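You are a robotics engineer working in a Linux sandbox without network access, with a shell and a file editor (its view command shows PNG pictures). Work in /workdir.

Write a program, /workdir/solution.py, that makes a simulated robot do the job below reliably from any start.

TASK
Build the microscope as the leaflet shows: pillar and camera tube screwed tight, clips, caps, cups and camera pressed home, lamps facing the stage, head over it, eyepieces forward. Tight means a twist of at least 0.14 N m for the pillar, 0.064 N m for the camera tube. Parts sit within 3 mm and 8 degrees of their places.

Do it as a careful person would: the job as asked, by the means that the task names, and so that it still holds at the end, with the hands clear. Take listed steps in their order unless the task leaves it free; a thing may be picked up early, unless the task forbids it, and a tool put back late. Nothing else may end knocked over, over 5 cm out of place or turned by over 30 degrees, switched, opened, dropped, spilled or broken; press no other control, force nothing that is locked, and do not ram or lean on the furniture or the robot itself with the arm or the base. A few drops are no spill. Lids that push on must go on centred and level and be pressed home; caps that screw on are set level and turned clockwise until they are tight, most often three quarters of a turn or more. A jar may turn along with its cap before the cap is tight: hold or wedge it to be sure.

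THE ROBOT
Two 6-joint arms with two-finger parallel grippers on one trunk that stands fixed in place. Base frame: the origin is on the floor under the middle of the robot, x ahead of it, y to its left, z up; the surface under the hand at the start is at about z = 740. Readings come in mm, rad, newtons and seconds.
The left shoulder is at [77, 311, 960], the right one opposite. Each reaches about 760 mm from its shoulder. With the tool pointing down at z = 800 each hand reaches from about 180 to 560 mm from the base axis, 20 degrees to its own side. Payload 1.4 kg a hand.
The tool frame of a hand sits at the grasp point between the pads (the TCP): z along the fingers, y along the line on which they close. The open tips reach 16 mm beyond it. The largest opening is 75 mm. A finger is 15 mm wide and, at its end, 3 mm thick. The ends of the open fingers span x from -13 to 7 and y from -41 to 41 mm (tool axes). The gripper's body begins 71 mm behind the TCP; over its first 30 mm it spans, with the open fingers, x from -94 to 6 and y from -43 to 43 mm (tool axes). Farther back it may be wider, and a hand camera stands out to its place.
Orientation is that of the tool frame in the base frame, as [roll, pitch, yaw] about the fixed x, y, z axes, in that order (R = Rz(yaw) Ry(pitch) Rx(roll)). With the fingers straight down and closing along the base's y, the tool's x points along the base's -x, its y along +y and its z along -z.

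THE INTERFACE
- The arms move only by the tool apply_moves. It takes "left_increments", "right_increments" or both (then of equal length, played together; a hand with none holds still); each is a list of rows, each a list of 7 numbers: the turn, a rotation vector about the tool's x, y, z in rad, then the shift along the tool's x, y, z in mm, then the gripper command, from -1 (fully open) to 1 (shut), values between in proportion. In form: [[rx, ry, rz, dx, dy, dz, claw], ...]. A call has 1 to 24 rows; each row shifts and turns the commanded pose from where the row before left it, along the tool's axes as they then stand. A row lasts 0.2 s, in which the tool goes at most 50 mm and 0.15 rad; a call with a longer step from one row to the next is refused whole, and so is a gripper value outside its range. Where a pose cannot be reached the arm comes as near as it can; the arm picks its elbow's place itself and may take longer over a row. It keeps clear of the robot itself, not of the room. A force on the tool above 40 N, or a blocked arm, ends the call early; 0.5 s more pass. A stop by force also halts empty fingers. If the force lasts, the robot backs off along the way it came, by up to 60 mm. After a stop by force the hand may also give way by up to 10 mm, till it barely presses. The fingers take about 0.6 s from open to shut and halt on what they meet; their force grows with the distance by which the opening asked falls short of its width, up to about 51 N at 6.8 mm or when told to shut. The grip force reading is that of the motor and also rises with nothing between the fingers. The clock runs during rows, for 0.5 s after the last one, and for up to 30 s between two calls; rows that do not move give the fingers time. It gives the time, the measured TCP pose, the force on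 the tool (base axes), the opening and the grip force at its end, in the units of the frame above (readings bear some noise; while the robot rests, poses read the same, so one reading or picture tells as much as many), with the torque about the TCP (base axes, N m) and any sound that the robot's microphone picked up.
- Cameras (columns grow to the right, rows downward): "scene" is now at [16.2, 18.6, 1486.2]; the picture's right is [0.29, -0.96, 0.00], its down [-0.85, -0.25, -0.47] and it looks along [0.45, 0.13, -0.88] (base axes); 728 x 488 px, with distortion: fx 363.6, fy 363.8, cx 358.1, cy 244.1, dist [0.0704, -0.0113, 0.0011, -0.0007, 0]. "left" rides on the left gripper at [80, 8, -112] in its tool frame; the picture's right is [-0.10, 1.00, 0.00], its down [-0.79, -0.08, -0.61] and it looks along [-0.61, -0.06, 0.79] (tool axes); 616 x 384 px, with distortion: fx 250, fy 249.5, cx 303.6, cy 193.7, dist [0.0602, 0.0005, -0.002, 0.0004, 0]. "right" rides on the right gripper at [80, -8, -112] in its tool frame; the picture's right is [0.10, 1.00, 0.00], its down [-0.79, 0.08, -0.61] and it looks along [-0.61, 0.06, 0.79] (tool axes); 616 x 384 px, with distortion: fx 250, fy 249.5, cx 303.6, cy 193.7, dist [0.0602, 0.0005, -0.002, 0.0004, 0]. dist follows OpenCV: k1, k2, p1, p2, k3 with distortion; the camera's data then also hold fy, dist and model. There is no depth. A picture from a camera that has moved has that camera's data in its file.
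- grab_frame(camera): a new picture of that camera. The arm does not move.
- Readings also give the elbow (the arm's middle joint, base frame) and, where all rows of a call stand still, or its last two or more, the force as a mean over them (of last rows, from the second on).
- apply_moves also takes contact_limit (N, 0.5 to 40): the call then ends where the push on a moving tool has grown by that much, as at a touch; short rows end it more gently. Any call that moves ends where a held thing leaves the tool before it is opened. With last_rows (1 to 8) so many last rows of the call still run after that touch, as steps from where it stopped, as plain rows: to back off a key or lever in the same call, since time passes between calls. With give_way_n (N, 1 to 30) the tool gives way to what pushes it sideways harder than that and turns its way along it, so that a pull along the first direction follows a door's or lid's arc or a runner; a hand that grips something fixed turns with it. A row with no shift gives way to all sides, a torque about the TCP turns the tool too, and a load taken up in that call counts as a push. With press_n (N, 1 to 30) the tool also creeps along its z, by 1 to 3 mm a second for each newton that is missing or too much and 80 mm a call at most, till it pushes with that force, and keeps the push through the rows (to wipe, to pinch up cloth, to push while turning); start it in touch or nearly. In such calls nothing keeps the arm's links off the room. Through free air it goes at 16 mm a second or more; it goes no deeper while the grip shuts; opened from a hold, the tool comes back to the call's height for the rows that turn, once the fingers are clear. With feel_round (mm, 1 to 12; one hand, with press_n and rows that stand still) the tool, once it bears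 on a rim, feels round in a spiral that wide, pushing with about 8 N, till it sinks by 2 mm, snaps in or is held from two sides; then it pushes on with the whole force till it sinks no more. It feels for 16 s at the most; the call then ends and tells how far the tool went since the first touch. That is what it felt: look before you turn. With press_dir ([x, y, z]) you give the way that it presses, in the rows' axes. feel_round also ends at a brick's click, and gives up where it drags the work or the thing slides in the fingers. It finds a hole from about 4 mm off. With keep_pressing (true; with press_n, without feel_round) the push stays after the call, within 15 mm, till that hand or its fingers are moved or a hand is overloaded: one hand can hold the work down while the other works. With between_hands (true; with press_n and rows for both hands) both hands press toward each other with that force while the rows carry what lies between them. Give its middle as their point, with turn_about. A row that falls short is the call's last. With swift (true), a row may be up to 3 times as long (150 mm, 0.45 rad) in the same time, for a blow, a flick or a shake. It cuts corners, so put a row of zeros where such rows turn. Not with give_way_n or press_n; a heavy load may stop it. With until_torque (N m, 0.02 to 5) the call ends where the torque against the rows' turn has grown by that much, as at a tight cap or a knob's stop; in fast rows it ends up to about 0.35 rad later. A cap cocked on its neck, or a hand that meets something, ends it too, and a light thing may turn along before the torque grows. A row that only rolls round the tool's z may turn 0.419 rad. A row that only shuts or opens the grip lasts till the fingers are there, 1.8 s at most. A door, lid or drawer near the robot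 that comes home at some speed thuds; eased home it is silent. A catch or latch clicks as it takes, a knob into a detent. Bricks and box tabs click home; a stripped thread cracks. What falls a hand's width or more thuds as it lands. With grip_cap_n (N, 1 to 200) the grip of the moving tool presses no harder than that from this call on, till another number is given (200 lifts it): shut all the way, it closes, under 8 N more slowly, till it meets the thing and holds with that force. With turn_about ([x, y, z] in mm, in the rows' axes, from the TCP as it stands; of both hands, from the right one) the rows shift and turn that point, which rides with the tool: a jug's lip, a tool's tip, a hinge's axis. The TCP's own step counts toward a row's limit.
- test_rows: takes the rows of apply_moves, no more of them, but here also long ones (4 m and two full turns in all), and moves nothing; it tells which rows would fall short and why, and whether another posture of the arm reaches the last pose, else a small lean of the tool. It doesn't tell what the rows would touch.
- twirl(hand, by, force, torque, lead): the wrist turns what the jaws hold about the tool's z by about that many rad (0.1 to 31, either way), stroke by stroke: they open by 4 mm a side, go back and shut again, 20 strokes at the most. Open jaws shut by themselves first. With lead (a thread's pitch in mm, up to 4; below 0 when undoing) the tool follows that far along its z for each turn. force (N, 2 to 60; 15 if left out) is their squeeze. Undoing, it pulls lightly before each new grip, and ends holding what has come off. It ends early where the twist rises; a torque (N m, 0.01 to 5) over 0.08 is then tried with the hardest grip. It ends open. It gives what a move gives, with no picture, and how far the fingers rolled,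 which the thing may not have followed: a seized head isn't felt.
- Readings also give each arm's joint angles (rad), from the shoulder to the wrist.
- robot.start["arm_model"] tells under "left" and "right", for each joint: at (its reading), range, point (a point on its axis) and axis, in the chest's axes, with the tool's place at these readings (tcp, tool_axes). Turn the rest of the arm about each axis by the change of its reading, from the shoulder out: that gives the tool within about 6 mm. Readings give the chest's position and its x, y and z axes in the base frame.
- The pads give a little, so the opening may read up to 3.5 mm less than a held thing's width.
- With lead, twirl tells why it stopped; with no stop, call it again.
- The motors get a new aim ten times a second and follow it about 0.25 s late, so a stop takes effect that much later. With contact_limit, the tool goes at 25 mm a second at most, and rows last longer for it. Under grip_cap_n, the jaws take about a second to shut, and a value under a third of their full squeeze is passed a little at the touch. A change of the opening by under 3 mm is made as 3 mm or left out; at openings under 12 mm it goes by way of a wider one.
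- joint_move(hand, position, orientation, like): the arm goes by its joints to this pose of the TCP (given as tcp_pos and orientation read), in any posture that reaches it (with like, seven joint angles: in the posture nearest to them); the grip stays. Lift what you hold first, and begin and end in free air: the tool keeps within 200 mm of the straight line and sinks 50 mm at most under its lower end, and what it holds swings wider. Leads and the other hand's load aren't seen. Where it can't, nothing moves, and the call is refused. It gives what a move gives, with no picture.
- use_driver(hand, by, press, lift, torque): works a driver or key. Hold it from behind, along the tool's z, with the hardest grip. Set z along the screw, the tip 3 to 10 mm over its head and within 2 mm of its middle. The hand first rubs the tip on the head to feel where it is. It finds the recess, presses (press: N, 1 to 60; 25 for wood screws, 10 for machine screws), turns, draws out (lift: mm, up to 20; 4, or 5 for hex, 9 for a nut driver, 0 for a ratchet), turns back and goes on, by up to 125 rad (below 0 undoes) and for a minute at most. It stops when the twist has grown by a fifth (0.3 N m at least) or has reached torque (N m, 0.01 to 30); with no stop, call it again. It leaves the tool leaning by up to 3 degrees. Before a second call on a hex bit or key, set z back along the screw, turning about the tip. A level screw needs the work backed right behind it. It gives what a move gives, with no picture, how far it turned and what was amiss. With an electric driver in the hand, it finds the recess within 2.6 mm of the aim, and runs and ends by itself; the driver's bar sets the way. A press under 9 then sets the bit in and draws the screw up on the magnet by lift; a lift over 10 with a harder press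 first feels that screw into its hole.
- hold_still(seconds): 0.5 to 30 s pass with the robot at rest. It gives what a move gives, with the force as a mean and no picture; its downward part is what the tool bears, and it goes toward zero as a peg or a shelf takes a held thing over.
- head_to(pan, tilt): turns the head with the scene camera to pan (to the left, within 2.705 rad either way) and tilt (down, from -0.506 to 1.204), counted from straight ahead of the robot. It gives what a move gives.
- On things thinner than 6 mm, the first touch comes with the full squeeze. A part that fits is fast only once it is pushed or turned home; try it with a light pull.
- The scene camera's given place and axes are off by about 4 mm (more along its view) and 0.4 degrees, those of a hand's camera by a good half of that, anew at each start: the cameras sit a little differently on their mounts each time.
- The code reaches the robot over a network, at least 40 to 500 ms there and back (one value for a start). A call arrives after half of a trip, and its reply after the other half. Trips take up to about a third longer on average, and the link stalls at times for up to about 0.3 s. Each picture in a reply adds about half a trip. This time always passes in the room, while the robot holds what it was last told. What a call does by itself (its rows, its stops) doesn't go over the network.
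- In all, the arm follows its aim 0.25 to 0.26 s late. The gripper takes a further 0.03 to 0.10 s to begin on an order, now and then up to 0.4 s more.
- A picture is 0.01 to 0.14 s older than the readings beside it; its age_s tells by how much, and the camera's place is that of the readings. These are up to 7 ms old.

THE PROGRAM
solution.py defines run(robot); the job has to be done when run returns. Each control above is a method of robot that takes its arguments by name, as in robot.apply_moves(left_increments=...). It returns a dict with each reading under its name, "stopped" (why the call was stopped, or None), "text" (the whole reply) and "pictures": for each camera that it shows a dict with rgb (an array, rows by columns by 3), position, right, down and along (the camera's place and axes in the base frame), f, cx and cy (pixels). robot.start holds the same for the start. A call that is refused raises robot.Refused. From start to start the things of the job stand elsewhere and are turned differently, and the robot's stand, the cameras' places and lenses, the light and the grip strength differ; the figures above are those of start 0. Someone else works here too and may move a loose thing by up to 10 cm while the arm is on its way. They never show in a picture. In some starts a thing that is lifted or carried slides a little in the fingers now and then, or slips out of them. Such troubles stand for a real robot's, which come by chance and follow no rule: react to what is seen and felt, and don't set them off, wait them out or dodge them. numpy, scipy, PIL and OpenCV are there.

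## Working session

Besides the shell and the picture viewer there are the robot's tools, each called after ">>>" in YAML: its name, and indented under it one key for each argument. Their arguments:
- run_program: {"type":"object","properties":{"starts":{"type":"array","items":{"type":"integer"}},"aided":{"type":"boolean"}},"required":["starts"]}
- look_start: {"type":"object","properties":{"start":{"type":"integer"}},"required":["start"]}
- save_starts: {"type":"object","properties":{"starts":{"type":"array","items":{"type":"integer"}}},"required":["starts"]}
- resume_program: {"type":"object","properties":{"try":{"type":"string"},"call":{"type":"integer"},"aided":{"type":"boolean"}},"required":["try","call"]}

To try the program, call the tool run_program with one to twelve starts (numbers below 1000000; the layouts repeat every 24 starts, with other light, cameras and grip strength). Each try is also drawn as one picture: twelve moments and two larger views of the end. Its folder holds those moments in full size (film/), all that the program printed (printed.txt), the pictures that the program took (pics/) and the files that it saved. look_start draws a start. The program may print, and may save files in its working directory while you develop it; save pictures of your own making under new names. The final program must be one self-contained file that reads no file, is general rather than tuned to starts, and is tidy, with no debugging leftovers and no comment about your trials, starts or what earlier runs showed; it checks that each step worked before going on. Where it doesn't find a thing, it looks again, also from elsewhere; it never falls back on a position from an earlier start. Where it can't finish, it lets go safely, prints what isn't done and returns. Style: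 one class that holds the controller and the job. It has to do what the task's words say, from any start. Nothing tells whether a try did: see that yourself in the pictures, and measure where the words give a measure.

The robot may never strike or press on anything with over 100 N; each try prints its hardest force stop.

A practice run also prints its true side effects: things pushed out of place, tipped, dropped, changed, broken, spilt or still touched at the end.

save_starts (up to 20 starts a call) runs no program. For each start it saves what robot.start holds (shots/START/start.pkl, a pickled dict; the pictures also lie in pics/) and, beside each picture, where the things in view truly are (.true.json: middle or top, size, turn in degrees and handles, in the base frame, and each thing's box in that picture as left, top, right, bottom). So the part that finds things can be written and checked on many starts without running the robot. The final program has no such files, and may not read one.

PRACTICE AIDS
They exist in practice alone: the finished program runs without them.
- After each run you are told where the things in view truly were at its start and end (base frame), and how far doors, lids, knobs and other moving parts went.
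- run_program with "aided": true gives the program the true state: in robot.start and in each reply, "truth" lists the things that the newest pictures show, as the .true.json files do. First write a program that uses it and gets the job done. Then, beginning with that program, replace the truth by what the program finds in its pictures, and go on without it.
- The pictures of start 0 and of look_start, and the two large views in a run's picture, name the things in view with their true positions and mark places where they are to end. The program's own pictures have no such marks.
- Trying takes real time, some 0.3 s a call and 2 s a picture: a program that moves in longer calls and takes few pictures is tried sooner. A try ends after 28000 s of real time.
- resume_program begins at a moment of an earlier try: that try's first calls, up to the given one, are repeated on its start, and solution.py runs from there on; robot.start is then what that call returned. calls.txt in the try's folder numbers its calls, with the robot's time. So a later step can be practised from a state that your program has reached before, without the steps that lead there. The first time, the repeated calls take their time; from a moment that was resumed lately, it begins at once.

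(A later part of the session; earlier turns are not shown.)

```bash
cd /workdir; sed -n 262,293p src/m_job.py; cat src/h_space.py
```

```text
    def stamp(self, part, seat):
        """Presses a part that sits loosely on its seat home with the fingertips."""
        belief, axis, (hand, tool, top) = self.belief, self.home(seat)[:3, 2], self.touch(part, seat)

        def push(forces):
            self.bear(hand, [tool] * len(forces), top, -np.outer(forces, axis))
            self.note("stamped", max(forces), difference(belief.pose(hand), tool), np.array(self.reply[hand + "_wrist_force"]))
            return difference(belief.pose(hand), tool)[:3] @ axis + 3

        self.heard.clear()
        push([1, 2, 3])
        self.press(seat, push)
        self.withdraw(hand, 30 * axis, 30 * unit(axis - belief.pose(hand)[:3, 2]))
        self.seat_down(part, seat, 0 if seat.fast else self.offset(part, seat)[2])
        self.confirm(part, seat, hand)
        if not seat.fast:
            raise Trouble(f"the {part.kind} has not snapped in")

    def seat_down(self, part, seat, height):
        """From now on a part rides with its seat's bearer, this far from home; all that bears it may have swivelled."""
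        pose = seat.pose @ frame(height * Z, spin(2, self.yaw(part, seat, 1) * (part.kind in SWIVELS)))
        part.holder, part.seat, seat.part = seat.parent, seat, part
        rise = 0.4 if seat.fast else 0.7 if height == 0 else 1.5
        aside, lean = (1.2, 2) if seat.drop and not seat.fast else (0.4, seat.lean)
        self.belief.pin(part, pose, doubt((aside, aside, rise), (lean, lean, 3 * (part.kind in SWIVELS))))
        self.unsettle(seat.parent, 1.5)

    def unsettle(self, part, degrees, yaw=0.0):
        """Allows that a seated part has turned about its axis by about this angle, and those that bear it a little."""
        if part.kind in SWIVELS:
            part.pose, span = about_z(part.pose, yaw), self.belief.span(part)
# ---------------------------------------------------------------- free room, and the ways through it

FAR = 30.0
OTHER = {"left": "right", "right": "left"}
PARK = np.array([0, -0.7, 1.6, 0.3, 0, 0])
SIGHT = np.linspace([18, 0, -15], [70, 0, -115], 9)
PADDED = RADII + np.concatenate([np.clip((10 - BALLS[:, 2]) * 0.04, 0, 6), np.full(len(RADII) - len(BALLS), 10)])


class Space:
    """What one arm may run into. Postures are true joint angles, and a gap is never counted as more than FAR.

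    For plans, the other arm is taken to be parked."""

    def __init__(self, belief, hand, without=(), parked=False):
        self.hand, self.foot, self.mat, self.floor, self.failed = hand, belief.foot(hand), belief.mat, belief.floor, belief.failed
        self.bend = belief.bend(hand, belief.read[hand])
        self.solids = [(thing.shape, belief.pose(thing)) for thing in belief.things
                       if thing not in without and thing.holder != hand]
        self.solids += [(BENCH, frame([0, self.mat[0, 1], TABLE])), (TRUNK, np.eye(4))]
        other = OTHER[hand]
        self.other = apply(belief.foot(other), balls(other, PARK if parked else belief.posture(other), belief.width[other]))

    def postures(self, tools):
        return backward(self.hand, inverse(self.foot) @ tools)

    def tools(self, postures):
        return self.foot @ forward(self.hand, postures)

    def slack(self, postures):
        return slack(postures - self.bend)

    def gap(self, points, radii, solids=None):
        """The least gap between the surroundings and each row of balls."""
        gaps = np.minimum(points[..., 2] - self.floor, (self.mat[1] + 8 - points[..., :2]).min(-1)) - radii
        shape, gaps, points = gaps.shape, gaps.ravel(), points.reshape(-1, 3)
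        radii = np.broadcast_to(radii, shape).ravel()
        low, high = points.min(0) - radii.max() - FAR, points.max(0) + radii.max() + FAR
        for solid, pose in self.solids if solids is None else solids:
            middle, reach = apply(pose, solid.middle), np.abs(pose[:3, :3]) @ (solid.high - solid.middle)
            if (middle + reach > low).all() and (middle - reach < high).all():
                near = np.flatnonzero(points[:, 2] - radii < middle[2] + reach[2] + FAR)
                near = near[(np.abs(points[near] - middle) - reach).max(1) < radii[near] + FAR]
                gaps[near] = np.minimum(gaps[near], solid.distance((points[near] - pose[:3, 3]) @ pose[:3, :3]) - radii[near])
        near = np.flatnonzero(SIDE[self.hand] * points[:, 1] - radii < (SIDE[self.hand] * self.other[:, 1] + RADII).max() + FAR)
        if len(near):
            big = RADII > 12
            apart = cdist(points[near], self.other[big]) - RADII[big] - 15
            gaps[near] = np.minimum(gaps[near], apart.min(1) - radii[near])
        return np.minimum(gaps.reshape(shape), FAR)

    def clearance(self, postures, width, load=None):
        """The gaps that the fingertips leave, and those of the rest of the arm with its load (a shape and its pose)."""
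        gaps = self.gap(apply(self.foot, balls(self.hand, postures, width)), PADDED)
        tips = np.flatnonzero(BALLS[:, 2] > -10)
        rest = np.delete(gaps, tips, -1).min(-1)
        if load is not None:
            rest = np.minimum(rest, self.gap(spread(self.tools(postures) @ load[1], load[0].sparse), 2).min(-1))
        return gaps[..., tips].min(-1), rest

    def passable(self, start, end, width, load, margin):
        """Whether the joints may go straight from one posture to another; near the ends the margin shrinks."""
        ends = self.tools(np.linspace(start, end, 6))
        far = np.linalg.norm(np.diff(ends[:, :3, 3], axis=0), axis=1).sum() + 150 * np.abs(end - start)[3:].max()
        share = np.linspace(0, 1, int(far / 20) + 3)
        gaps = np.minimum(*self.clearance(start + share[:, None] * (end - start), width, load))
        return (gaps >= np.minimum(margin, np.minimum(gaps[0] + 0.1 * far * share, gaps[-1] + 0.1 * far * (1 - share)) - 1)).all()

    def route(self, start, end, width, load=None):
        """Postures that lead from one posture to another, or None."""
        if self.passable(start, end, width, load, 20):
            return [end]
        random, ends = np.random.default_rng(1), self.tools(np.array([start, end]))
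        steps = (unit(random.normal(0, 1, (2, 14, 3)) + Z - ends[:, None, :3, 2]) * random.uniform(30, 150, (2, 14, 1)))
        steps[:, :3], steps[:, 3:5] = np.outer([40, 80, 140], [-0.3, 0, 1]), -ends[:, None, :3, 2] * [[40], [90]]
        near = self.postures(frames(ends[:, None, :3, 3] + steps, ends[:, None, :3, :3])).reshape(-1, 6)
        share = random.uniform(0, 1, (300, 1))
        vias = start + share * (end - start)
        vias += random.uniform(0, 0.8, (300, 1)) * (PARK - vias) * [0.3, 1, 1, 1, 0.5, 0] + random.normal(0, 0.2, (300, 6))
        vias = np.vstack([near[self.slack(near) > 0.05], vias[self.slack(vias) > 0.1]])
        nodes = np.vstack([start, end, vias[np.minimum(*self.clearance(vias, width, load)) > 12][:90]])
        lengths = cdist(nodes * [3, 3, 2, 1, 1, 0.5], nodes * [3, 3, 2, 1, 1, 0.5]) + 0.3
        for margin in (20, 9):
            graph, checked = lengths.copy(), set()
            for _ in range(250):
                cost, before = dijkstra(graph, indices=1, return_predecessors=True)
                if not np.isfinite(cost[0]):
                    break
                path = [0]
                while path[-1] != 1:
                    path.append(before[path[-1]])
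                for a, b in zip(path, path[1:]):
                    if (a, b) not in checked and not self.passable(nodes[a], nodes[b], width, load, margin):
                        graph[a, b] = graph[b, a] = np.inf
                        break
                    checked.add((a, b))
                else:
                    return list(nodes[path[1:]])
        return None

    def access(self, grips, tools, out, spare, exact=True, graze=0.3):
        """What it costs to take or leave a part at each row of tool poses, one for each of its grips, when the part
        leaves along out, the fingers open by spare and the margins round the gripper may be cut into by graze."""
        costs, open_ = np.full(tools.shape[:2], np.inf), tools[..., 2, 2] < 0.2
        tools, which = tools[open_], np.nonzero(open_)[1]
        stages = np.stack([tools, tools @ frame(-35 * Z), frames(tools[:, :3, 3] + out, tools[:, :3, :3])], 1)
        postures = self.postures(stages)
        room = self.slack(postures).min(1)
        cost = np.where(room > 0.045 - 0.02 * graze, grips.costs[which] + 0.12 / np.maximum(room, 0.01), np.inf)
        cost += 3 * np.maximum(1.15 - postures[:, 0, 2], 0)
        for failed in self.failed:
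            cost += 3 * np.maximum(1 - np.linalg.norm((tools - failed) * [1, 1, 1, 0.02], axis=(1, 2)), 0)
        good = np.flatnonzero(np.isfinite(cost))
        if len(good):
            low = (spread(tools[good], BALLS[:, :3])[..., 2] - PADDED[:len(BALLS)]).min(1)
            cost[good[low < TABLE - graze]] = np.inf
        for stage in range(3 if exact else 0):
            good = np.flatnonzero(np.isfinite(cost))
            if len(good):
                tips, rest = self.clearance(postures[good, stage], np.minimum(grips.widths + spare, 75)[which[good]])
                squeeze = 1.5 / (np.maximum(rest, -0.8) + 1.5) + 1 / (np.maximum(tips, -0.5) + 1.5)
                cost[good] += np.where((tips > -graze) & (rest > 0.5 - 2 * graze), squeeze * (1 if stage == 0 else 0.4), np.inf)
        good = np.flatnonzero(np.isfinite(cost) & exact)
        if len(good):
            cost[good] += np.clip(-self.gap(spread(tools[good], SIGHT), 8, self.solids[:-2]).min(1) / 6, 0, 1.5)
        costs[open_] = cost
        return costs


class Stop:
    """A pose that a part may be taken from or left at, with its twins and what each grip of each hand costs there.

    With skews, the fingers may come at the part turned by so much about the vertical; it swings in as they shut."""

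    def __init__(self, kind, poses, out, cost=0.0, seated=False, skews=(0,)):
        self.grips, self.out, self.cost, self.seated, self.exact = Grips.of(kind), out, cost, seated, False
        self.poses, self.skews = np.repeat(poses, len(skews), 0), np.tile(skews, len(poses))
        self.spares = np.minimum(self.grips.spares, 7 if seated else 14) + 30 * max(skews)

    def tools(self, twins=slice(None)):
        tools, turns = self.poses[twins, None] @ self.grips.tools, spin(2, self.skews[twins])[..., None, :, :]
        points = spread(self.poses[twins], self.grips.points)
        return frames(points - (turns @ points[..., None])[..., 0], turns) @ tools if self.skews.any() else tools

    def rate(self, spaces, exact, graze=0.3):
        costs = np.hstack([space.access(self.grips, self.tools(), self.out, self.spares, exact, graze) for space in spaces])
        costs += 6 * np.abs(self.skews)[:, None] + np.where(np.tile(self.grips.weak, len(spaces)) & self.seated, np.inf, 0)
        self.exact, self.twin, self.costs = exact, costs.argmin(0), costs.min(0) + (0 if exact else 0.9)


class Leg:
    """One hand takes a part at one stop and leaves it at the next. The tool's pose as it comes (take), once the part
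    has lined up (grip) and the pinched point count from the part, whose pose is this one at first and goal at last."""

    def __init__(self, hand, grip, pose, start, twin, end, end_twin):
        grips, own = start.grips, inverse(pose) @ start.poses[twin]
        self.hand, self.start, self.end, self.width, self.spare = hand, start, end, grips.widths[grip], start.spares[grip]
        self.take, self.grip = inverse(pose) @ start.tools([twin])[0, grip], own @ grips.tools[grip]
        self.point, self.goal = apply(own, grips.points[grip]), end.poses[end_twin] @ inverse(own)


def free_spots(belief, part, clear):
    """Places on the mat with the most room round them, spread over what the arms reach and away from points to keep clear."""
    low, high = belief.mat
    grid = np.mgrid[max(low[0] + 45, 240):600:20, low[1] + 60:high[1] - 60:20].reshape(2, -1).T
    room = np.full(len(grid), 140.0)
    for thing in belief.things:
        if thing is not part:
            room = np.minimum(room, cdist(grid, apply(belief.pose(thing), thing.shape.cloud[::3])[:, :2]).min(1))
    for point in clear:
        room[np.linalg.norm(grid - point[:2], axis=1) < 150] = 0
    room -= np.hypot(*(part.shape.high - part.shape.middle)[:2]) if part.kind not in ("lamp", "clip") else part.shape.radius
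    room = np.minimum(room, np.minimum(high[1] - grid[:, 1], 200) - 70)
    spots = []
    for wish in ((380, 0), (300, 0), (460, 0), (380, 130), (380, -130), (400, 300), (400, -300), (300, 200), (300, -200)):
        merit = np.where(room > 10, np.minimum(room, 70) - 0.3 * np.linalg.norm(grid - wish, axis=1), -np.inf)
        for spot in spots:
            merit[np.linalg.norm(grid - spot, axis=1) < 45] = -np.inf
        if np.isfinite(merit.max()):
            spots.append(grid[merit.argmax()])
    return spots


def table_stops(belief, part, clear=()):
    """The ways to lay a part on free places of the mat: as is usual for it, or as it lies now."""
    ups, now = RESTS[part.kind], resting(part.kind, belief.pose(part)[2, :3])[2, :3]
    if all(abs(now[2] - up[2]) > 0.3 if part.kind in ROUND else angle(now, resting(part.kind, up)[2, :3]) > 0.5 for up in ups):
        ups = ups + [now]
    return [Stop(part.kind, twins(part.kind, resting(part.kind, up, spot, yaw)), 25 * Z, 2.0)
            for spot in free_spots(belief, part, clear) for up in ups
            for yaw in np.arange(1 if part.kind in ROUND and up is Z else 12) * 4 * STEP]


def last_resorts(belief, part):
    """Ways to leave a held part just over the mat that suit the grip as it is; the lower it then lies the better."""
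    stops, spots = [], free_spots(belief, part, ())
    for tilt in np.arange(-3, 3) * 12 * DEG:
        tool = frame(axes=spin(1, math.pi + tilt))
        pose = tool @ part.pose
        pose = shifted(pose, -apply(pose, part.shape.centre) * [1, 1, 0])
        low = min(apply(pose, part.shape.cloud)[:, 2].min(), (apply(tool, BALLS[:, :3])[:, 2] - PADDED[:len(BALLS)]).min())
        poses = [frames([*spot, TABLE - low], spin(2, np.arange(12) * 4 * STEP)) @ pose for spot in spots]
        stops += [Stop(part.kind, there, 25 * Z, 0.5 * (apply(pose, part.shape.centre)[2] - low)) for there in poses]
    return stops


def seat_stops(belief, part, seat):
    """The seat as a stop; a part that swivels there may also be put in turned, at a cost."""
    pose = belief.pose(seat.parent) @ seat.pose @ frame(seat.drop * Z)
    out = pose[:3, 2] * (seat.entry + 12)
    if seat.kind in ROUND:
        return [Stop(seat.kind, about_z(pose, np.arange(24) * 2 * STEP), out, 0, True)]
    stops, space = [], Space(belief, "left", [part, seat.parent], True)
    for yaw in np.arange(-11, 13) * 2 * STEP if seat.kind != "camera" else np.arange(4) * 2 * STEP:
        sweep = about_z(pose, np.linspace(0, yaw, int(abs(yaw) / STEP) + 1))
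        above = SHAPES[seat.kind].sparse[SHAPES[seat.kind].sparse[:, 2] > 1]
        gaps = space.gap(spread(sweep, above), 0).min(1)
        if gaps.min() >= min(gaps[0] - 0.3, 3):
            stops.append(Stop(seat.kind, twins(seat.kind, sweep[-1]), out, 1.5 + abs(yaw) if yaw else 0, True))
    return stops


def plan(belief, part, goals, hands=tuple(SIDE)):
    """The cheapest way of a part to one of these stops, over the table where need be. Gives its cost and its legs."""
    kind, count = part.kind, len(Grips.of(part.kind).tools)
    spaces, pose = [Space(belief, hand, [part], True) for hand in hands], belief.pose(part)
    stops, best = [None] + goals, (np.inf, [])
    for stop in stops[1:]:
        stop.rate(spaces, False)
    for by_table, skewed in ((False, False), (True, False), (True, True)):
        if skewed or not by_table:
            skews = np.arange(-4, 5) * 10 * DEG if skewed and not (kind in ROUND and abs(pose[2, 2]) > 0.7) else (0,)
            stops[0] = Stop(kind, twins(kind, pose), Z * (45 if kind == "head" else 25), skews=skews)
            stops[0].rate([Space(belief, hand, (), True) for hand in hands] if skewed else spaces, True, 1.2)
        else:
            for stop in table_stops(belief, part):
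                stop.rate(spaces, False)
                stops.append(stop)
        while True:
            costs, fees = np.array([stop.costs for stop in stops]), np.array([stop.cost for stop in stops])
            final = np.array([stop in goals for stop in stops])
            total, trails = np.where(np.arange(len(stops)) == 0, 0, np.inf), [[] for _ in stops]
            for _ in range(4 if by_table else 1):
                holding = np.where(final, np.inf, total)[:, None] + costs
                reached = holding.min(0) + costs + fees[:, None]
                trails = [trails[holding[:, grip].argmin()] + [(holding[:, grip].argmin(), grip, i)]
                          if reached[i, grip] < total[i] else trails[i] for i, grip in enumerate(reached.argmin(1))]
                total = np.minimum(total, reached.min(1))
            end = np.where(final, total, np.inf).argmin()
            unsure = [stops[i] for _, _, i in trails[end] if not stops[i].exact]
            if not unsure:
                break
            unsure[-1].rate(spaces, True)
        if final[end] and np.isfinite(total[end]):
            best = total[end], [Leg(hands[grip // count], grip % count, stops[a].poses[0] if a else pose, stops[a], stops[a].twin[grip],
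                                    stops[b], stops[b].twin[grip]) for a, grip, b in trails[end]]
        if best[0] < (12 if by_table else 6):
            break
    return best


def neighbours(belief, part):
    """The loose parts within a gripper's width of a part, nearest first, and those of them that lie in its way up."""
    gaps, upon, pose = {}, [], belief.pose(part)
    for thing in belief.of(*HANDLES):
        if thing is not part and thing.holder is None and not thing.lost:
            cloud = apply(thing.pose, thing.shape.cloud)
            gaps[thing] = part.shape.distance(apply(inverse(pose), cloud)).min()
            if gaps[thing] < 20 and any(part.shape.distance(apply(inverse(pose), cloud - h * Z)).min() < min(gaps[thing], 0) - 1
                                        for h in range(2, 22, 2)):
                upon.append(thing)
    return sorted((thing for thing in gaps if gaps[thing] < 100), key=gaps.get), upon


def best_goal(belief, part, stops):
    """The cost, the stop and the pose at which a held part is best left, with the grip as it truly is."""
    space, tool = Space(belief, part.holder), inverse(part.pose)
    grip = SimpleNamespace(costs=np.zeros(1), widths=np.array([belief.width[part.holder] + 1]))
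    best = (np.inf, None, None)
    for stop in stops:
        poses = stop.poses
        if part.kind in ROUND and len(poses) == 2:
            poses = about_z(poses[0], np.arange(48) * STEP)
            poses = poses[np.abs((poses @ tool)[:, 2, 1]) < 0.3]
        if len(poses):
            costs = space.access(grip, (poses @ tool)[:, None], stop.out, 7, graze=1.8)[:, 0] + stop.cost
            if costs.min() < best[0]:
                best = costs.min(), stop, poses[costs.argmin()]
    return best


def best_stroke(belief, part, yaw, hands=tuple(SIDE)):
    """The grip that turns a seated part best about its axis by this angle, or by as much of it as one stroke can.

    Gives a leg from the part's present pose to that at the stroke's end, and the stroke's angle; or None."""
    pose, grips, count = belief.pose(part), Grips.of(part.kind), max(math.ceil(abs(yaw) / STEP - 1e-6), 1)
    if part.kind in ROUND:
        starts = about_z(pose, np.arange(48) * math.copysign(STEP, yaw))
        poses, rows = starts, (np.arange(48)[:, None] + np.arange(count + 1)) % 48
    else:
        starts = twins(part.kind, pose)
        poses = np.concatenate([about_z(start, np.linspace(0, yaw, count + 1)) for start in starts])
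        rows = np.arange(len(poses)).reshape(len(starts), -1)
    stop, best = Stop(part.kind, starts, np.zeros(3), 0, True), (np.inf,)
    lean = 1 + grips.tools[:, 2, 2]
    for hand in hands:
        costs = Space(belief, hand, [part], True).access(grips, poses[:, None] @ grips.tools, np.zeros(3), 10)
        costs = np.maximum.accumulate(costs[rows], 1)[:, 1:] + 2 * lean
        costs += 2.5 * count / np.arange(1, count + 1)[:, None]
        best = min(best, (costs.min(), hand, *np.unravel_index(costs.argmin(), costs.shape)))
    if len(best) == 1 or not np.isfinite(best[0]):
        return None
    _, hand, twin, length, grip = best
    return Leg(hand, grip, pose, stop, twin, stop, twin), yaw * (length + 1) / count


def best_stamp(belief, part, hands=tuple(SIDE)):
    """The hand and the tool's pose, in a seated part's frame, that bring both fingertips to bear on its top; or None."""
    height, width = TOPS[part.kind]
    tilts = np.repeat(np.arange(-8, 6) * STEP, 24)
    axes = spin(2, np.tile(np.arange(24) * 2 * STEP, 14)) @ spin(1, math.pi + tilts)
    corners = np.column_stack([np.clip(2.2 - 40 * tilts, -3, 7.5), 0 * tilts, 16.2 + 0 * tilts])
    tools = frames(height * Z - (axes @ corners[..., None])[..., 0], axes)
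    stamps = SimpleNamespace(widths=np.full(len(tools), width), costs=2 * tilts ** 2)
    pose = belief.pose(part)
    costs = np.array([Space(belief, hand, [part], True).access(stamps, (pose @ tools)[None], 12 * pose[:3, 2], 0)[0] for hand in hands])
    which, best = np.unravel_index(costs.argmin(), costs.shape)
    return (hands[which], tools[best]) if np.isfinite(costs.min()) else None
```

```bash
cd /workdir; cat src/g_grips.py; cat src/c_parts.py
```

```text
# ---------------------------------------------------------------- how the parts are held, and where they go

ROUND = {"filter", "plate", "pillar", "sleeve", "cap", "tube", "eyepiece", "cup"}
SWIVELS = {"clip", "lamp", "arm", "head", "camera"}
STEP = 7.5 * DEG
TIP, PAD = [(2.2, 14), (5, 13.7)], [(2, 11), (0, 5), (-4, 0)]


def around(point, width, cost, depths, count=1, axis=Z):
    """Handles across a round piece, in so many directions; the point may be given by its height on the part's axis."""
    point = np.array(point) if np.ndim(point) else point * Z
    return [(point, rot(2 * math.pi * i / count * axis) @ cross(axis, X), width, cost, depths) for i in range(count)]


def across(point, closing, width, cost, depths=PAD):
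    return [(np.array(point), way * closing, width, cost, depths) for way in (1, -1)]


HANDLES = {
    "filter": around(1.5, 40, 0, None),
    "plate": around(2.5, 60, 0, None),
    "clip": around(9.5, 10.8, 0, TIP, 24) + around(11.7, 10.8, 0.1, TIP, 24) + across((0, -13, 3), Z, 1, 1, TIP)
    + across((0, -28, 3), Z, 1, 1.2, TIP),
    "lamp": around(13.5, 14.6, 0, TIP, 24) + around(8.5, 14.6, 0, [(2.2, 15)], 24)
    + across((0, -26.6, 52.6), rot(32 * DEG * X) @ Z, 17, 1.5, TIP) + across((0, 0, 36), Y, 4.8, 1.5, TIP),
    "pillar": around(70, 22, 0.2, PAD[1:]) + around(100, 22, 0, PAD[1:]) + around(130, 22, 0.1, PAD[1:]),
    "sleeve": around(45, 32, 0, PAD[1:]) + around(58, 32, 0.1, PAD[:2]),
    "arm": around(34, 44.4, 0.2, PAD, 24) + around(22, 44.4, 0.2, PAD[1:], 24) + across((0, -39.4, 28), X, 64, 0.3)
    + [h for a in range(-90, 91, 45) for h in across(rot(a * DEG * Z) @ [0, -30.6, 10] - 105.5 * Y, rot(a * DEG * Z) @ Y, 7.2, 3, PAD[:1])],
    "cap": around(7.5, 26, 0, TIP + PAD[:1]) + around(10, 26, 0.5, TIP),
    "head": [h for y, z, cost in ((-9, 44, 0), (-3, 46, 0.2), (7, 47, 0.7), (18, 48, 1.5), (4, 37, 0.5)) for h in across((0, y, z), X, 56, cost)]
    + around(17, 58.8, 0.3, PAD[:2], 24) + around(-11, 50, 1.5, PAD[:2], 24)
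    + [h for x in (-1, 1) for h in across((37 * x, -38.5, 42), Y, 36, 2) + across((37 * x, -40, 43.2), Z, 26.5, 2)
       + around([28 * x, -56.4, 82.7] - 12 * TUBE_AXIS, 30, 2.5, PAD[:2], 12, TUBE_AXIS)],
    "tube": around(17, 30, 0, PAD) + around(25, 30, 0.1, PAD[:2]) + around(9, 30, 0.5, PAD[:1]),
    "camera": around(22, 38, 0, PAD) + around(29, 38, 0.1, TIP + PAD[:2]),
    "eyepiece": around(13, 29, 0, PAD) + around(18, 29, 0.3, TIP),
    "cup": around(8, 32.9, 0, TIP + PAD[:1]) + around(9.5, 32.9, 2, [(2.2, 19)]) + around(8.5, 32.9, 4, [(2.2, 23)]),
}
TOPS = {"plate": (5, 22), "filter": (3, 12), "clip": (14.2, 0), "cap": (16, 8), "camera": (36, 18), "cup": (13.5, 26)}


class Grips:
    """The ways to pinch one kind of part: the tool's pose in the part's frame, the pinched point, width and cost,
    and by how much the fingers open beyond that width to come at it."""

    def __init__(self, kind):
        found, shape = [], SHAPES[kind]
        for point, closing, width, cost, depths in HANDLES[kind]:
            for tilt in np.arange(-24, 24) * STEP:
                down = rot(tilt * closing) @ unit(cross(closing, cross(closing, Z if abs(closing[2]) < 0.99 else X)))
                axes = np.column_stack([cross(closing, down), closing, down])
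                for x, z in depths or self.flush(axes, point[2]):
                    found.append((frame(point - axes @ [x, 0, z], axes), point, width, cost + 0.02 * max(z - 5, 0)))
        tools, points, widths, costs = (np.array(column, float) for column in zip(*found))
        kept = self.room(shape, tools, widths) > -0.3
        tools, points, widths, costs, spares = tools[kept], points[kept], widths[kept], costs[kept], np.array([7, 10, 14])
        room = np.array([np.minimum(*(self.room(shape, tools @ frame(-back * Z), np.minimum(widths + spare, 75)) for back in (0, 12)))
                         for spare in spares])
        room = np.minimum(np.minimum.accumulate(np.where(room < spares[:, None] / 2 - 0.6, room, 4)), 3.5)
        risk = np.where(room > 0.3, 3 / (np.abs(room) + 0.5) - 0.75, np.inf) + 0.06 * (14 - spares[:, None])
        kept = np.isfinite(risk.min(0))
        self.tools, self.points, self.widths = tools[kept], points[kept], widths[kept]
        self.costs, self.spares = (costs + risk.min(0))[kept], spares[risk.argmin(0)][kept]
        self.weak = ((self.points - self.tools[:, :3, 3]) * self.tools[:, :3, 2]).sum(1) > 17

    @staticmethod
    def room(shape, tools, widths):
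        """The least gap between a shape and the gripper at each of these poses and openings."""
        inside = spread(tools, BALLS[:, :3] + widths[:, None, None] * BALLS[:, 4:] * Y)
        gaps = np.array([shape.distance(points) for points in inside.swapaxes(0, 1)]).T
        return (gaps - BALLS[:, 3] - 4.3 * (BALLS[:, 2] < -60)).min(1)

    @staticmethod
    def flush(axes, height):
        """The point of the pads that takes a disc so that the fingers end level with its underside."""
        if axes[2, 2] > -0.6:
            return []
        corner = min([(7.5, 0, 16.2), (2.2, 0, 16.2), (-3, 0, 16.2)], key=lambda c: axes[2] @ c + 1e-3 * abs(c[0] - 2))
        return [(corner + (height - 0.8) * axes[2])[::2]]

    @classmethod
    @functools.cache
    def of(cls, kind):
        return cls(kind)


def about_z(pose, angles):
    return pose @ frames(np.zeros(3), spin(2, angles))


def twins(kind, pose):
    """The poses that a part may be taken to have when it has this one, as far as they are of use for a grip."""
    if kind not in ROUND:
        return about_z(pose, np.arange(4 if kind == "camera" else 1) * math.pi / 2)
    if abs(pose[2, 2]) > 0.7:
        return about_z(pose, np.arange(24) * 2 * STEP)
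    return about_z(pose, math.atan2(pose[2, 1], pose[2, 0]) + np.array([0, math.pi]))


class Seat:
    """Where a part goes on another and how it is made fast.

    It slides in by entry, of which it goes free under a light push; it finds its way in from catch off, may then
    lean by so many degrees, and is let go at drop above its place."""

    def __init__(self, kind, on, place, entry, free, catch, lean, fit=None, axes=None, drop=0.0):
        self.kind, self.on, self.pose, self.fit = kind, on, frame(place, axes), fit
        self.entry, self.free, self.catch, self.lean, self.drop = entry, free, catch, lean, drop
        self.parent, self.part, self.fast = None, None, False


def leaflet_steps():
    """The seats in the leaflet's order. Each names the kind of part that bears it."""
    lean, aim = spin(0, 30 * DEG), math.atan2(64, 52)
    return [
        [Seat("filter", "base", (0, -30, DECK - 6.5), 6.5, 1.2, 1, 0.3, drop=2.2)],
        [Seat("plate", "base", (0, -30, DECK - 3.5), 3.5, 0.8, 1, 0.3, drop=2.7)],
        [Seat("clip", "base", (x, 10, DECK), 8.3, 4.8, 1, 1.5, "press") for x in (-22, 22)],
        [Seat("lamp", "base", (way * 64, 22, DECK), 11, 5, 1.2, 3, None, spin(2, -way * aim)) for way in (-1, 1)],
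        [Seat("pillar", "base", (0, 75, 30), 10.5, 4, 1.2, 0.3, "screw")],
        [Seat("sleeve", "pillar", (0, 0, 0), 158, 5, 3, 0.5)],
        [Seat("arm", "pillar", (0, 0, 70), 88, 5, 3, 1.2)],
        [Seat("cap", "pillar", (0, 0, 150.8), 7.2, 3, 1.2, 1, "press")],
        [Seat("head", "arm", (0, -105.5, 17.5), 33, 7, 3.5, 0.7)],
        [Seat("tube", "head", (0, 8, 61), 6.5, 3, 1.2, 0.5, "screw")],
        [Seat("camera", "tube", (0, 0, 33.1), 6.2, 3, 1.2, 1, "press")],
        [Seat("eyepiece", "head", (x, -56.4, 82.7), 19.5, 5, 1.2, 1.5, None, lean) for x in (-28, 28)],
        [Seat("cup", "eyepiece", (0, 0, 23.3), 4.6, 2, 1.2, 2, "press") for _ in range(2)]]


def resting(kind, up, place=(0, 0), yaw=0.0):
    """The pose of a part that is laid on the table with this direction of its own upward, its middle over a place."""
    shape, axes = SHAPES[kind], spin(2, yaw) @ rot(swing(up, Z) if up[2] > -0.999 else math.pi * X)
    for _ in range(4):
        down, (normals, depths) = -axes[2], shape.hull
        with np.errstate(divide="ignore"):
            face = normals[np.where(normals @ down > 0, depths / (normals @ down), np.inf).argmin()]
        axes = rot(swing(axes @ face, -Z)) @ axes
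    return frame([*(place - (axes @ shape.middle)[:2]), TABLE - (shape.cloud @ axes[2]).min()], axes)


RESTS = {kind: [Z] for kind in HANDLES}
RESTS.update(clip=[X, -X], lamp=[X, -X], tube=[Z, X], eyepiece=[Z, X], camera=[Z, X])


# ---------------------------------------------------------------- the kit

DECK = 22.0
TUBE_AXIS = np.array([0, -math.sin(30 * DEG), math.cos(30 * DEG)])


def ring(inner, outer, height, material, at=(0, 0, 0)):
    return lathe([(r, z, material) for r, z in ((inner, 0), (outer, 0), (outer, height), (inner, height), (inner, 0))], at)


def socket(x, y, mouth, bore):
    section = [(0, 0), (mouth, 0), (mouth, DECK), (bore, DECK - 2), (bore, DECK - 10), (0, DECK - 10)]
    return lathe([(r, z, BLACK) for r, z in section], (x, y, 0))


def post(x, y, radius, bore, height):
    return lathe([(0, 0, TRAY), (radius, 0, TRAY), (radius, height, TRAY), (bore, height, TRAY), (bore, 6, TRAY),
                  (0, 6, TRAY)], (x, y, 0))


SOCKETS = [(x, 10, 4.4, 2.2) for x in (-22, 22)] + [(x, 22, 6.4, 4.2) for x in (-64, 64)]
GOOSENECK = [(0, 0, 24.5), (0, -0.3, 45.6), (0, -6, 56.7), (0, -20.7, 61.1)]
SHAPES = {
    "base": Shape(
        block((-85, -110, 0), (85, 110, DECK), WHITE), *(socket(*s) for s in SOCKETS),
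        lathe([(0, 0, WHITE), (30.3, 0, WHITE), (30.3, DECK, BLACK), (30.2, DECK - 3.5, BLACK), (20.1, DECK - 3.5, WHITE),
               (20.1, DECK - 6.5, WHITE), (13.8, DECK - 6.5, CREAM), (0, DECK - 6.5, CREAM)], (0, -30, 0)),
        lathe([(0, DECK, WHITE), (18, DECK, WHITE), (18, 30, WHITE), (4.2, 30, METAL), (4.2, 40.5, METAL), (0, 40.5, METAL)],
              (0, 75, 0)),
        bores=[s[:3] for s in SOCKETS] + [(0, -30, 30.2)]),
    "filter": Shape(rod((0, 0, 0), (0, 0, 3), 20, BLUE)),
    "plate": Shape(rod((0, 0, 0), (0, 0, 5), 30, BLACK)),
    "clip": Shape(
        lathe([(r, z, METAL) for r, z in ((0, -8.3), (0.8, -8.3), (1.6, -6.4), (1.6, 0), (5.25, 0), (5.25, 13.2), (4.2, 14.2),
                                          (0, 14.2))]),
        block((-3.6, -38.5, 2.3), (3.6, -4.5, 3.6), METAL), spacing=1.5),
    "lamp": Shape(
        lathe([(0, -11, METAL), (3, -11, METAL), (4, -9.5, METAL), (4, 0, BLACK), (7.3, 0, BLACK), (7.3, 20.5, BLACK),
               (5.2, 24.5, BLACK), (0, 24.5, BLACK)]),
        *(rod(a, b, 2.4, METAL) for a, b in zip(GOOSENECK, GOOSENECK[1:])),
        lathe([(0, 0, BLACK), (4.8, 0, BLACK), (8.5, 6.4, BLACK), (8.5, 20.5, BLACK), (7.3, 20.5, CREAM), (0, 20.5, CREAM)],
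              (0, -15.2, 59.7), (0, -math.cos(32 * DEG), -math.sin(32 * DEG))), spacing=2),
    "pillar": Shape(lathe([(r, z, METAL) for r, z in ((0, 13), (4.3, 13), (4.3, 0), (11, 0), (11, 148.8), (9, 150.8),
                                                      (7.2, 150.8), (7.2, 158), (0, 158))])),
    "sleeve": Shape(ring(11.5, 16, 70, BLACK)),
    "arm": Shape(
        ring(11.8, 22.2, 46, WHITE), ring(27, 34.2, 17.5, WHITE, (0, -105.5, 0)),
        block((-17, -58.5, 0), (17, -14, 46), WHITE, 1), block((-15, -76.5, 0), (15, -56, 17.6), WHITE, 1),
        *(lathe([(0, 17, BLACK), (14.35, 17, BLACK), (14.35, 31, BLACK), (13.3, 32, BLACK), (0, 32, BLACK)],
                (0, -39.4, 26.7), way * X) for way in (1, -1))),
    "cap": Shape(lathe([(r, z, BLACK) for r, z in ((0, 8), (7.3, 8), (7.3, 0), (13, 0), (13, 12.2), (11.1, 16), (0, 16))]),
                 spacing=2),
    "head": Shape(
        lathe([(0, -33, BLACK), (20.5, -33, BLACK), (25, -23, BLACK), (25, 0, WHITE), (32, 0, WHITE), (32, 6, WHITE),
               (29.4, 11, BLACK), (29.4, 23, WHITE), (29.4, 27.4, WHITE), (0, 27.4, WHITE)]),
        block((-28, -26, 27.4), (28, 32, 61), WHITE, 3), block((-45, -56.5, 30), (45, -20.5, 56.5), WHITE, 3),
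        lathe([(0, 61, METAL), (10, 61, METAL), (10, 67.5, METAL), (7.2, 67.5, BLACK), (0, 67.5, BLACK)], (0, 8, 0)),
        *(lathe([(r, z, BLACK) for r, z in ((0, -42), (15, -42), (15, 0), (12, 0), (12, -21), (0, -21))],
                (x, -56.4, 82.7), TUBE_AXIS) for x in (-28, 28))),
    "tube": Shape(lathe([(0, 10, BLACK), (10, 10, METAL), (10, 0, METAL), (15, 0, METAL), (15, 13.4, BLACK),
                         (15, 27.1, METAL), (15, 32.1, METAL), (14, 33.1, METAL), (10.2, 33.1, BLACK), (10.2, 39.3, BLACK),
                         (0, 39.3, BLACK)]), spacing=2),
    "camera": Shape(
        block((-19, -19, 6), (19, 19, 36), BLUE, 2.3), ring(10.4, 15, 6, BLACK), rod((0, 0, 35), (0, 0, 36.1), 9, BLACK),
        spacing=2),
    "eyepiece": Shape(lathe([(0, -19.5, METAL), (11.3, -19.5, METAL), (11.3, 0, BLACK), (14.5, 0, BLACK), (14.5, 23.3, BLACK),
                             (12.5, 23.3, BLACK), (12.5, 26.4, BLACK), (11.2, 27.9, BLACK), (10.2, 27.9, WHITE),
                             (7.1, 27.9, BLACK), (0, 27.9, BLACK)]), spacing=2),
    "cup": Shape(lathe([(r, z, BLACK) for r, z in ((12.4, 0), (15.8, 0), (16.9, 13.5), (12.4, 13.5), (10, 6), (12.4, 5),
                                                   (12.4, 0))]), spacing=2),
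    "wide tray": Shape(
        block((-120, -70, 0), (180, 70, 4.5), TRAY), rod((0, 0, 4.5), (0, 0, 14), 15, TRAY),
        rod((-80, 0, 4.5), (-80, 0, 14), 12, TRAY), post(71, 12, 7, 3, 19), post(116, 12, 7, 3, 19),
        post(159, 52, 9.5, 4.6, 21), post(159, -27, 9.5, 4.6, 21), spacing=4),
    "small tray": Shape(block((-170, -68, 0), (40, 52, 4.5), TRAY), ring(26, 32, 42, TRAY, (-100, 0, 0)), spacing=4),
    "leaflet": Shape(solid([(x, y, z) for x, z in ((0, 0), (190, 243), (196, 240), (196, 0)) for y in (-218, 218)], NOTHING), spacing=10),
}
WEIGHTS = {"head": 0.78, "arm": 0.4, "pillar": 0.27, "sleeve": 0.06, "tube": 0.07, "camera": 0.07, "eyepiece": 0.06, "lamp": 0.03}


def finger(way):
    cuts = [[(x, way * y, z) for x in (7.5, back) for y in (inner, outer)] for z, back, inner, outer in FINGER_SECTIONS]
    return Shape(solid(cuts[0] + cuts[1], HAND), solid(cuts[1] + cuts[2], HAND), solid(sum(cuts[2:], []), HAND), spacing=2)


FINGER_SECTIONS = [(16.2, -3, 0, 3), (-9, -24, 0.1, 6.8), (-36, -58, 2.3, 18.1), (-50, -93, 3.5, 24), (-68, -93, 4.5, 24)]
FINGERS = {way: finger(way) for way in (1, -1)}
GRIPPER = Shape(block((-94, -52, -101), (6, 52, -71), NOTHING), block((-2, -64, -72), (9, 64, -59), NOTHING),
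                rod((-44, 0, -100), (-44, 0, -200), 38, NOTHING), block((-10, -14, -140), (98, 14, -127), NOTHING), spacing=50)
LINKS = [Shape(rod((0, 0, -45), (0, 0, length + 45), 52, NOTHING), spacing=50) for length in (264, 252, 74)]
BENCH = Shape(block((0, -600, 0), (1100, -45, 25), NOTHING), block((450, -600, 0), (1100, -60, 120), NOTHING), spacing=50)
TRUNK = Shape(block((-200, -405, 815), (157, 405, 897), NOTHING), rod((0, 0, 897), (0, 0, 1400), 35, NOTHING),
              *(rod((60, y, 897), (60, y, 1000), 55, NOTHING) for y in (300, -300)), spacing=50)
```

```bash
cd /workdir; cat src/k_control.py
```

```text
# ---------------------------------------------------------------- the controller and the job

STIFFNESS = np.array([80, 78, 80, 20, 10, 10.0])
FRICTION = np.array([4.3, 4.3, 4.3, 5.5, 6, 6.5]) * 1e-3
SQUEEZE = {"filter": 12, "plate": 15, "cap": 35, "cup": 28, "eyepiece": 30, "sleeve": 25, "tube": 30}
SCREWS = {"pillar": SimpleNamespace(squeeze=35, press=2, twist=0.21, strokes=1, turns=4, lead=1.5, last=200 * DEG),
          "tube": SimpleNamespace(squeeze=16, press=6, twist=0.15, strokes=2, turns=3, lead=1.0, last=50 * DEG)}
ASKEW = {"clip": 4 * DEG, "lamp": 4 * DEG, "arm": 0.9 * DEG, "head": 2 * DEG, "camera": 5.5 * DEG}


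def likeliest(misses, catch):
    """Where best to aim for a seat's mouth, counted from where it is seen, when a part has met its rim at these spots."""
    spots = np.mgrid[-4:4.1:0.25, -4:4.1:0.25].reshape(2, -1).T * catch
    likely = (1 + ((spots / catch) ** 2).sum(1) / 6) ** -3
    for miss in misses:
        likely *= 1 - 0.85 * np.exp(-(np.linalg.norm(spots - miss, axis=1) / catch) ** 4)
    return spots[(np.exp(-cdist(spots, spots, "sqeuclidean") / (1 + catch ** 2)) @ likely).argmax()]


class Trouble(Exception):
    """A step has not worked."""


class Builder:
    """Builds the microscope."""

    def __init__(self, robot):
        self.robot, self.belief = robot, Belief()
        self.aim = {hand: tool_pose(robot.start, hand) for hand in SIDE}
        self.claw = {hand: -1.0 for hand in SIDE}
        self.drift = {hand: 20 for hand in SIDE}
        self.steps, self.heard, self.missing = leaflet_steps(), [], []
        self.random, self.setbacks = np.random.default_rng(0), (Trouble, robot.Refused, np.linalg.LinAlgError)
        self.take(robot.start)

    # ------------------------------------------------------------ moving the arms

    def take(self, reply):
        self.reply = reply
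        self.heard += [line for line in reply["text"].splitlines() if line.startswith("heard")]
        for hand in SIDE:
            self.belief.take_reading(hand, joint_angles(reply, hand), reply[hand + "_width"])

    def play(self, hand, aims, **options):
        """Commands one posture after another, counted as the joints read."""
        rows, last = [], self.aim[hand]
        for aim in forward(hand, np.clip(aims, np.maximum(JOINT_LOW, [-9, -9, 0.28, -9, -9, -9]) + 0.01, JOINT_HIGH - 0.01)):
            step = difference(aim, last)
            count = int(max(np.linalg.norm(step[:3]) / 48, np.linalg.norm(step[3:]) / 0.14)) + 1
            rows += [nudged(last, step * (i + 1) / count) for i in range(count)]
            last = aim
        for first in range(0, len(rows), 24):
            poses = [self.aim[hand]] + rows[first:first + 24]
            steps = [inverse(a) @ b for a, b in zip(poses, poses[1:])]
            increments = [[*rotvec(step).tolist(), *step[:3, 3].tolist(), self.claw[hand]] for step in steps]
            self.take(self.robot.apply_moves(**{hand + "_increments": increments}, **options))
            self.aim[hand], self.drift[hand] = poses[-1], self.drift[hand] + 1
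            if self.reply["stopped"] or "commanded pose" in self.reply["text"] or "out of reach" in self.reply["text"]:
                self.aim[hand], self.belief.push[hand] = tool_pose(self.reply, hand), np.zeros(6)
                self.drift[hand] += 20
                if "left the tool" in self.reply["text"]:
                    self.gripped = np.inf
                raise Trouble(f"the {hand} arm stopped: {self.reply['stopped'] or 'out of reach'}")

    def lead(self, hand, read):
        """By how much the command has to lead an arm's joints for its load."""
        return (burden(hand, read) - burden(hand, read, *self.belief.load(hand))) / STIFFNESS

    def friction(self, hand, read):
        """By how much friction holds an arm's joints back from their command."""
        return FRICTION + 0.08 * np.abs(self.belief.torques(hand, read)) / STIFFNESS

    def follow(self, hand, path, speed=36):
        """Eases the joints through these readings, with the command ahead by what friction will hold back."""
        start, friction = self.belief.read[hand], self.friction(hand, path[-1])
        path = np.vstack([start, path])
        path = np.vstack([start] + [np.linspace(a, b, 2 + int(np.abs(b - a).max() / 0.1))[1:] for a, b in zip(path, path[1:])])
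        tools = forward(hand, path)
        steps = np.array([difference(b, a) for a, b in zip(tools, tools[1:])])
        far = np.maximum(np.linalg.norm(steps[:, :3], axis=1), 330 * np.linalg.norm(steps[:, 3:], axis=1)) + 1e-6
        rows = far.sum() / speed
        count = math.ceil(min(rows + 5, 4 + 6 * rows))
        tick = np.arange(count) + 1.0
        pace = np.minimum(1, np.minimum(tick / 3, ((count + 1 - tick) / 5) ** 1.6))
        marks, along = np.cumsum(pace) / pace.sum() * far.sum(), np.append(0, np.cumsum(far))
        wanted = np.column_stack([np.interp(marks, along, joint) for joint in path.T])
        lead, end_lead = self.lead(hand, start), self.lead(hand, path[-1])
        lag = backward(hand, self.aim[hand]) - start - lead - self.belief.push[hand] / STIFFNESS
        way, aims = np.clip(lag / friction, -1, 1), []
        for i, (before, row) in enumerate(zip(np.vstack([start, wanted]), wanted)):
            coming = wanted[min(i + 2, count - 1)] - before
            way = np.where(np.abs(coming) > 0.0015, np.clip(way + np.sign(coming), -1, 1), way)
            aims.append(row + lead + (end_lead - lead) * marks[i] / marks[-1] + friction * way)
        self.belief.push[hand] = np.zeros(6)
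        self.play(hand, np.array(aims))

    def reading(self, hand, tool):
        """What an arm's joints read when its tool truly has this pose."""
        joints = backward(hand, inverse(self.belief.foot(hand)) @ tool)
        return joints - self.belief.bend(hand, joints - self.belief.bend(hand, joints))

    def load(self, hand):
        part = self.belief.held(hand)
        return part and (part.shape, part.pose)

    def heavy(self, hand):
        return self.belief.load(hand)[:1] > (0.35,)

    def room(self, hand, width=None):
        """The least gap that an arm leaves as it stands, with its fingers as they are or at this opening."""
        belief = self.belief
        return min(Space(belief, hand).clearance(belief.posture(hand), belief.width[hand] if width is None else width, self.load(hand)))

    def route(self, hand, posture):
        belief = self.belief
        return Space(belief, hand).route(belief.posture(hand), posture, belief.width[hand], self.load(hand))

    def anchor(self, hand):
        """Commands the present pose outright now and then, since a long chain of increments drifts."""
        aim = self.aim[hand]
        if self.drift[hand] > 12 and self.room(hand) > 8:
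            with contextlib.suppress(self.robot.Refused):
                self.take(self.robot.joint_move(hand=hand, position=aim[:3, 3].tolist(), like=list(self.reply[hand + "_joint angles"]),
                                                orientation=Rotation.from_matrix(aim[:3, :3]).as_euler("xyz").tolist()))
                self.drift[hand] = 0

    def travel(self, hand, posture):
        """Goes to a posture by a way that is free."""
        route = self.route(hand, posture)
        if route is None and self.room(hand) < 20:
            self.back_off(hand, 50)
            route = self.route(hand, posture)
        if route is None:
            raise Trouble(f"the {hand} arm finds no free way")
        self.anchor(hand)
        speed = 18 if self.heavy(hand) else 28 if self.load(hand) else 36
        self.follow(hand, [joints - self.belief.bend(hand, joints) for joints in route], speed)
        self.anchor(hand)

    def go(self, hand, tool):
        self.travel(hand, Space(self.belief, hand).postures(tool))

    def slide(self, hand, tool, speed=8):
        """Takes the tool to a pose along a straight line."""
        start = self.belief.pose(hand)
        step = difference(tool, start)
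        shares = np.linspace(0, 1, 2 + int(np.linalg.norm(step[:3]) / 15))[1:]
        path = np.array([self.reading(hand, nudged(start, share * step)) for share in shares])
        if slack(path).min() < -0.02:
            raise Trouble(f"the {hand} arm cannot reach")
        self.follow(hand, path, speed)

    def withdraw(self, hand, *steps):
        """Shifts the tool by the first of these steps, or of their halves, that the arm reaches and that leaves most room."""
        belief, space = self.belief, Space(self.belief, hand)
        tools = np.array([[shifted(belief.pose(hand), share * scale * step) for share in (0.25, 0.5, 1)]
                          for scale in (1, 0.5) for step in steps])
        postures = space.postures(tools)
        room = np.minimum(*space.clearance(postures, belief.width[hand], self.load(hand)))
        merit = np.minimum(room.min(1), 0) + 0.05 * np.minimum(room[:, -1], 10) - 0.4 * np.arange(len(tools))
        self.slide(hand, tools[(merit - 100 * (space.slack(postures).min(1) < 0)).argmax(), -1], 12)

    def back_off(self, hand, far):
        back = -self.belief.pose(hand)[:3, 2]
        self.withdraw(hand, far * back, far * unit(Z + back), far * Z)

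    def relax(self, hand):
        """Takes back all of an arm's push."""
        read = self.belief.read[hand]
        self.belief.push[hand] = np.zeros(6)
        self.play(hand, np.linspace(backward(hand, self.aim[hand]), read + self.lead(hand, read), 4)[1:])

    def settle(self, hand, tool, point=None, loose=None, tolerance=0.8):
        """Brings a point that rides with the tool to where it is at this pose, less exactly along the loose direction.

        The last millimetres are left to the wrist, and to the joints that friction lets go on the way they went."""
        point, weigh = tool[:3, 3] if point is None else point, np.eye(6) * [1, 1, 1, 55, 55, 55]
        if loose is not None:
            weigh[:3, :3] -= 0.8 * np.outer(loose, loose)
        for _ in range(9 if loose is None else 14):
            read, friction = self.belief.read[hand], self.friction(hand, self.belief.read[hand])
            steps = both(self.belief.foot(hand)) @ lever(point - tool[:3, 3]) @ jacobian(hand, self.belief.posture(hand))
            moves, miss = weigh @ steps, weigh @ lever(point - tool[:3, 3]) @ difference(tool, self.belief.pose(hand))
            if np.linalg.norm(miss[:3]) < tolerance and np.linalg.norm(miss[3:]) < 1.1 * tolerance:
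                break
            aim = backward(hand, self.aim[hand])
            lag = aim - read - self.lead(hand, read)
            if np.linalg.norm(steps[:3] @ (lag - np.clip(lag, -1.3 * friction, 1.3 * friction))) > 12 + 5 * self.heavy(hand):
                self.note("STRAINED", (lag * 1e3).round().tolist())
                self.relax(hand)
                break
            miss *= min(1, 9 / np.linalg.norm(miss[:3]))
            way = np.clip(lag / friction, -1, 1)
            jump = np.linalg.norm(moves, axis=0) * friction * 0.2
            choices = []
            for free in (np.array([*arm, 1, 1, 1], bool) for arm in np.ndindex(2, 2, 2)):
                turn = np.zeros(6)
                turn[free] = np.linalg.lstsq(moves[:, free], miss, rcond=None)[0]
                risk = (jump * free * np.where(turn * way > 0, 0.7, 1.5))
                choices.append((np.sum((moves @ turn - miss) ** 2) + risk @ risk, turn))
            turn = min(choices, key=lambda choice: choice[0])[1]
            turn *= np.abs(turn) * np.linalg.norm(moves, axis=0) > 0.25
            back = friction * (np.sign(turn) * np.maximum(0.6 - way * np.sign(turn), 0) - 0.8 * way * (turn == 0))
            self.play(hand, aim + np.outer([0.6, 1, 1, 1], back) + np.outer([0.1, 0.45, 0.75, 0.9], turn))
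        return lever(point - tool[:3, 3]) @ difference(tool, self.belief.pose(hand))

    def fall(self, hand, point):
        """The step of a point that rides with the tool when the shoulder alone lowers it by a radian."""
        return self.belief.foot(hand)[:3, :3] @ jacobian(hand, self.belief.posture(hand), apply(inverse(self.belief.foot(hand)), point))[:3, 1]

    def dip(self, hand, point, axis, depth):
        """Moves a point that rides with the tool against an axis by the shoulder alone, which makes for a sure path.

        Friction holds the other joints. If the point meets something, it bears on it with a few newtons."""
        read, aim = self.belief.read[hand], backward(hand, self.aim[hand])
        inside, rest, way = apply(inverse(self.belief.pose(hand)), point), read + self.lead(hand, read), np.sign(depth)
        end = rest[1] + way * self.friction(hand, read)[1] - depth / (self.fall(hand, point) @ axis)
        aims = np.tile((aim + rest) / 2, (4, 1))
        for extra in (0, 0.005, 0.010, 0.016):
            aims[:, 1] = np.linspace(backward(hand, self.aim[hand])[1], end + way * extra, 5)[1:]
            self.play(hand, aims)
            if way * ((point - apply(self.belief.pose(hand), inside)) @ axis - depth) > -0.6:
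                break

    def bear(self, hand, path, point, forces, **options):
        """Runs through tool poses while a point that rides with the tool pushes with these forces, one for each."""
        belief = self.belief
        inside, aims, last, way = apply(inverse(belief.pose(hand)), point), [], belief.read[hand], np.zeros(6)
        belief.push[hand] = np.zeros(6)
        for tool, force in zip(path, np.broadcast_to(forces, (len(path), 3))):
            read = self.reading(hand, tool)
            push = jacobian(hand, read, apply(forward(hand, read), inside))[:3].T @ force * 1e-3
            way = np.where(np.abs(read - last) > 0.002, np.sign(read - last), way) * bool(aims)
            way[1] = way[1] or 0.8 * np.clip(push[1] / 0.5, -1, 1)
            give = 1 / STIFFNESS + belief.errors[belief.span(hand, FLEX)]
            aims.append(read + self.lead(hand, read) + push * give + way * self.friction(hand, read))
            last = read
        belief.push[hand] = push
        self.play(hand, np.array(aims), **options)

    def twist(self, hand, pose):
        """The torque in N m that a tool gives about the z axis of a pose."""
        arm = (self.belief.pose(hand)[:3, 3] - pose[:3, 3]) * 1e-3
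        return -(self.reply[hand + "_wrist_torque"] + cross(arm, self.reply[hand + "_wrist_force"])) @ pose[:3, 2]

    def open(self, hand, width):
        self.claw[hand] = 1 - 2 * min(width, 75) / 75
        if abs(self.belief.width[hand] - min(width, 75)) > 1.5:
            self.play(hand, np.tile(backward(hand, self.aim[hand]), (3, 1)))

    def narrow(self, hand, width):
        """Closes empty fingers as far as this opening, once they have nothing between them."""
        if width < self.belief.width[hand]:
            for _ in range(3):
                if min(self.room(hand, opening) for opening in np.linspace(width, self.belief.width[hand], 6)) < 4:
                    self.back_off(hand, 35)
            self.open(hand, width)

    def shut(self, hand, force):
        self.claw[hand] = 1.0
        self.play(hand, np.tile(backward(hand, self.aim[hand]), (3, 1)), grip_cap_n=force)
        return self.belief.width[hand]

    def park(self, hand):
        if np.abs(self.belief.read[hand] - PARK).max() > 0.2:
            self.travel(hand, PARK)
```

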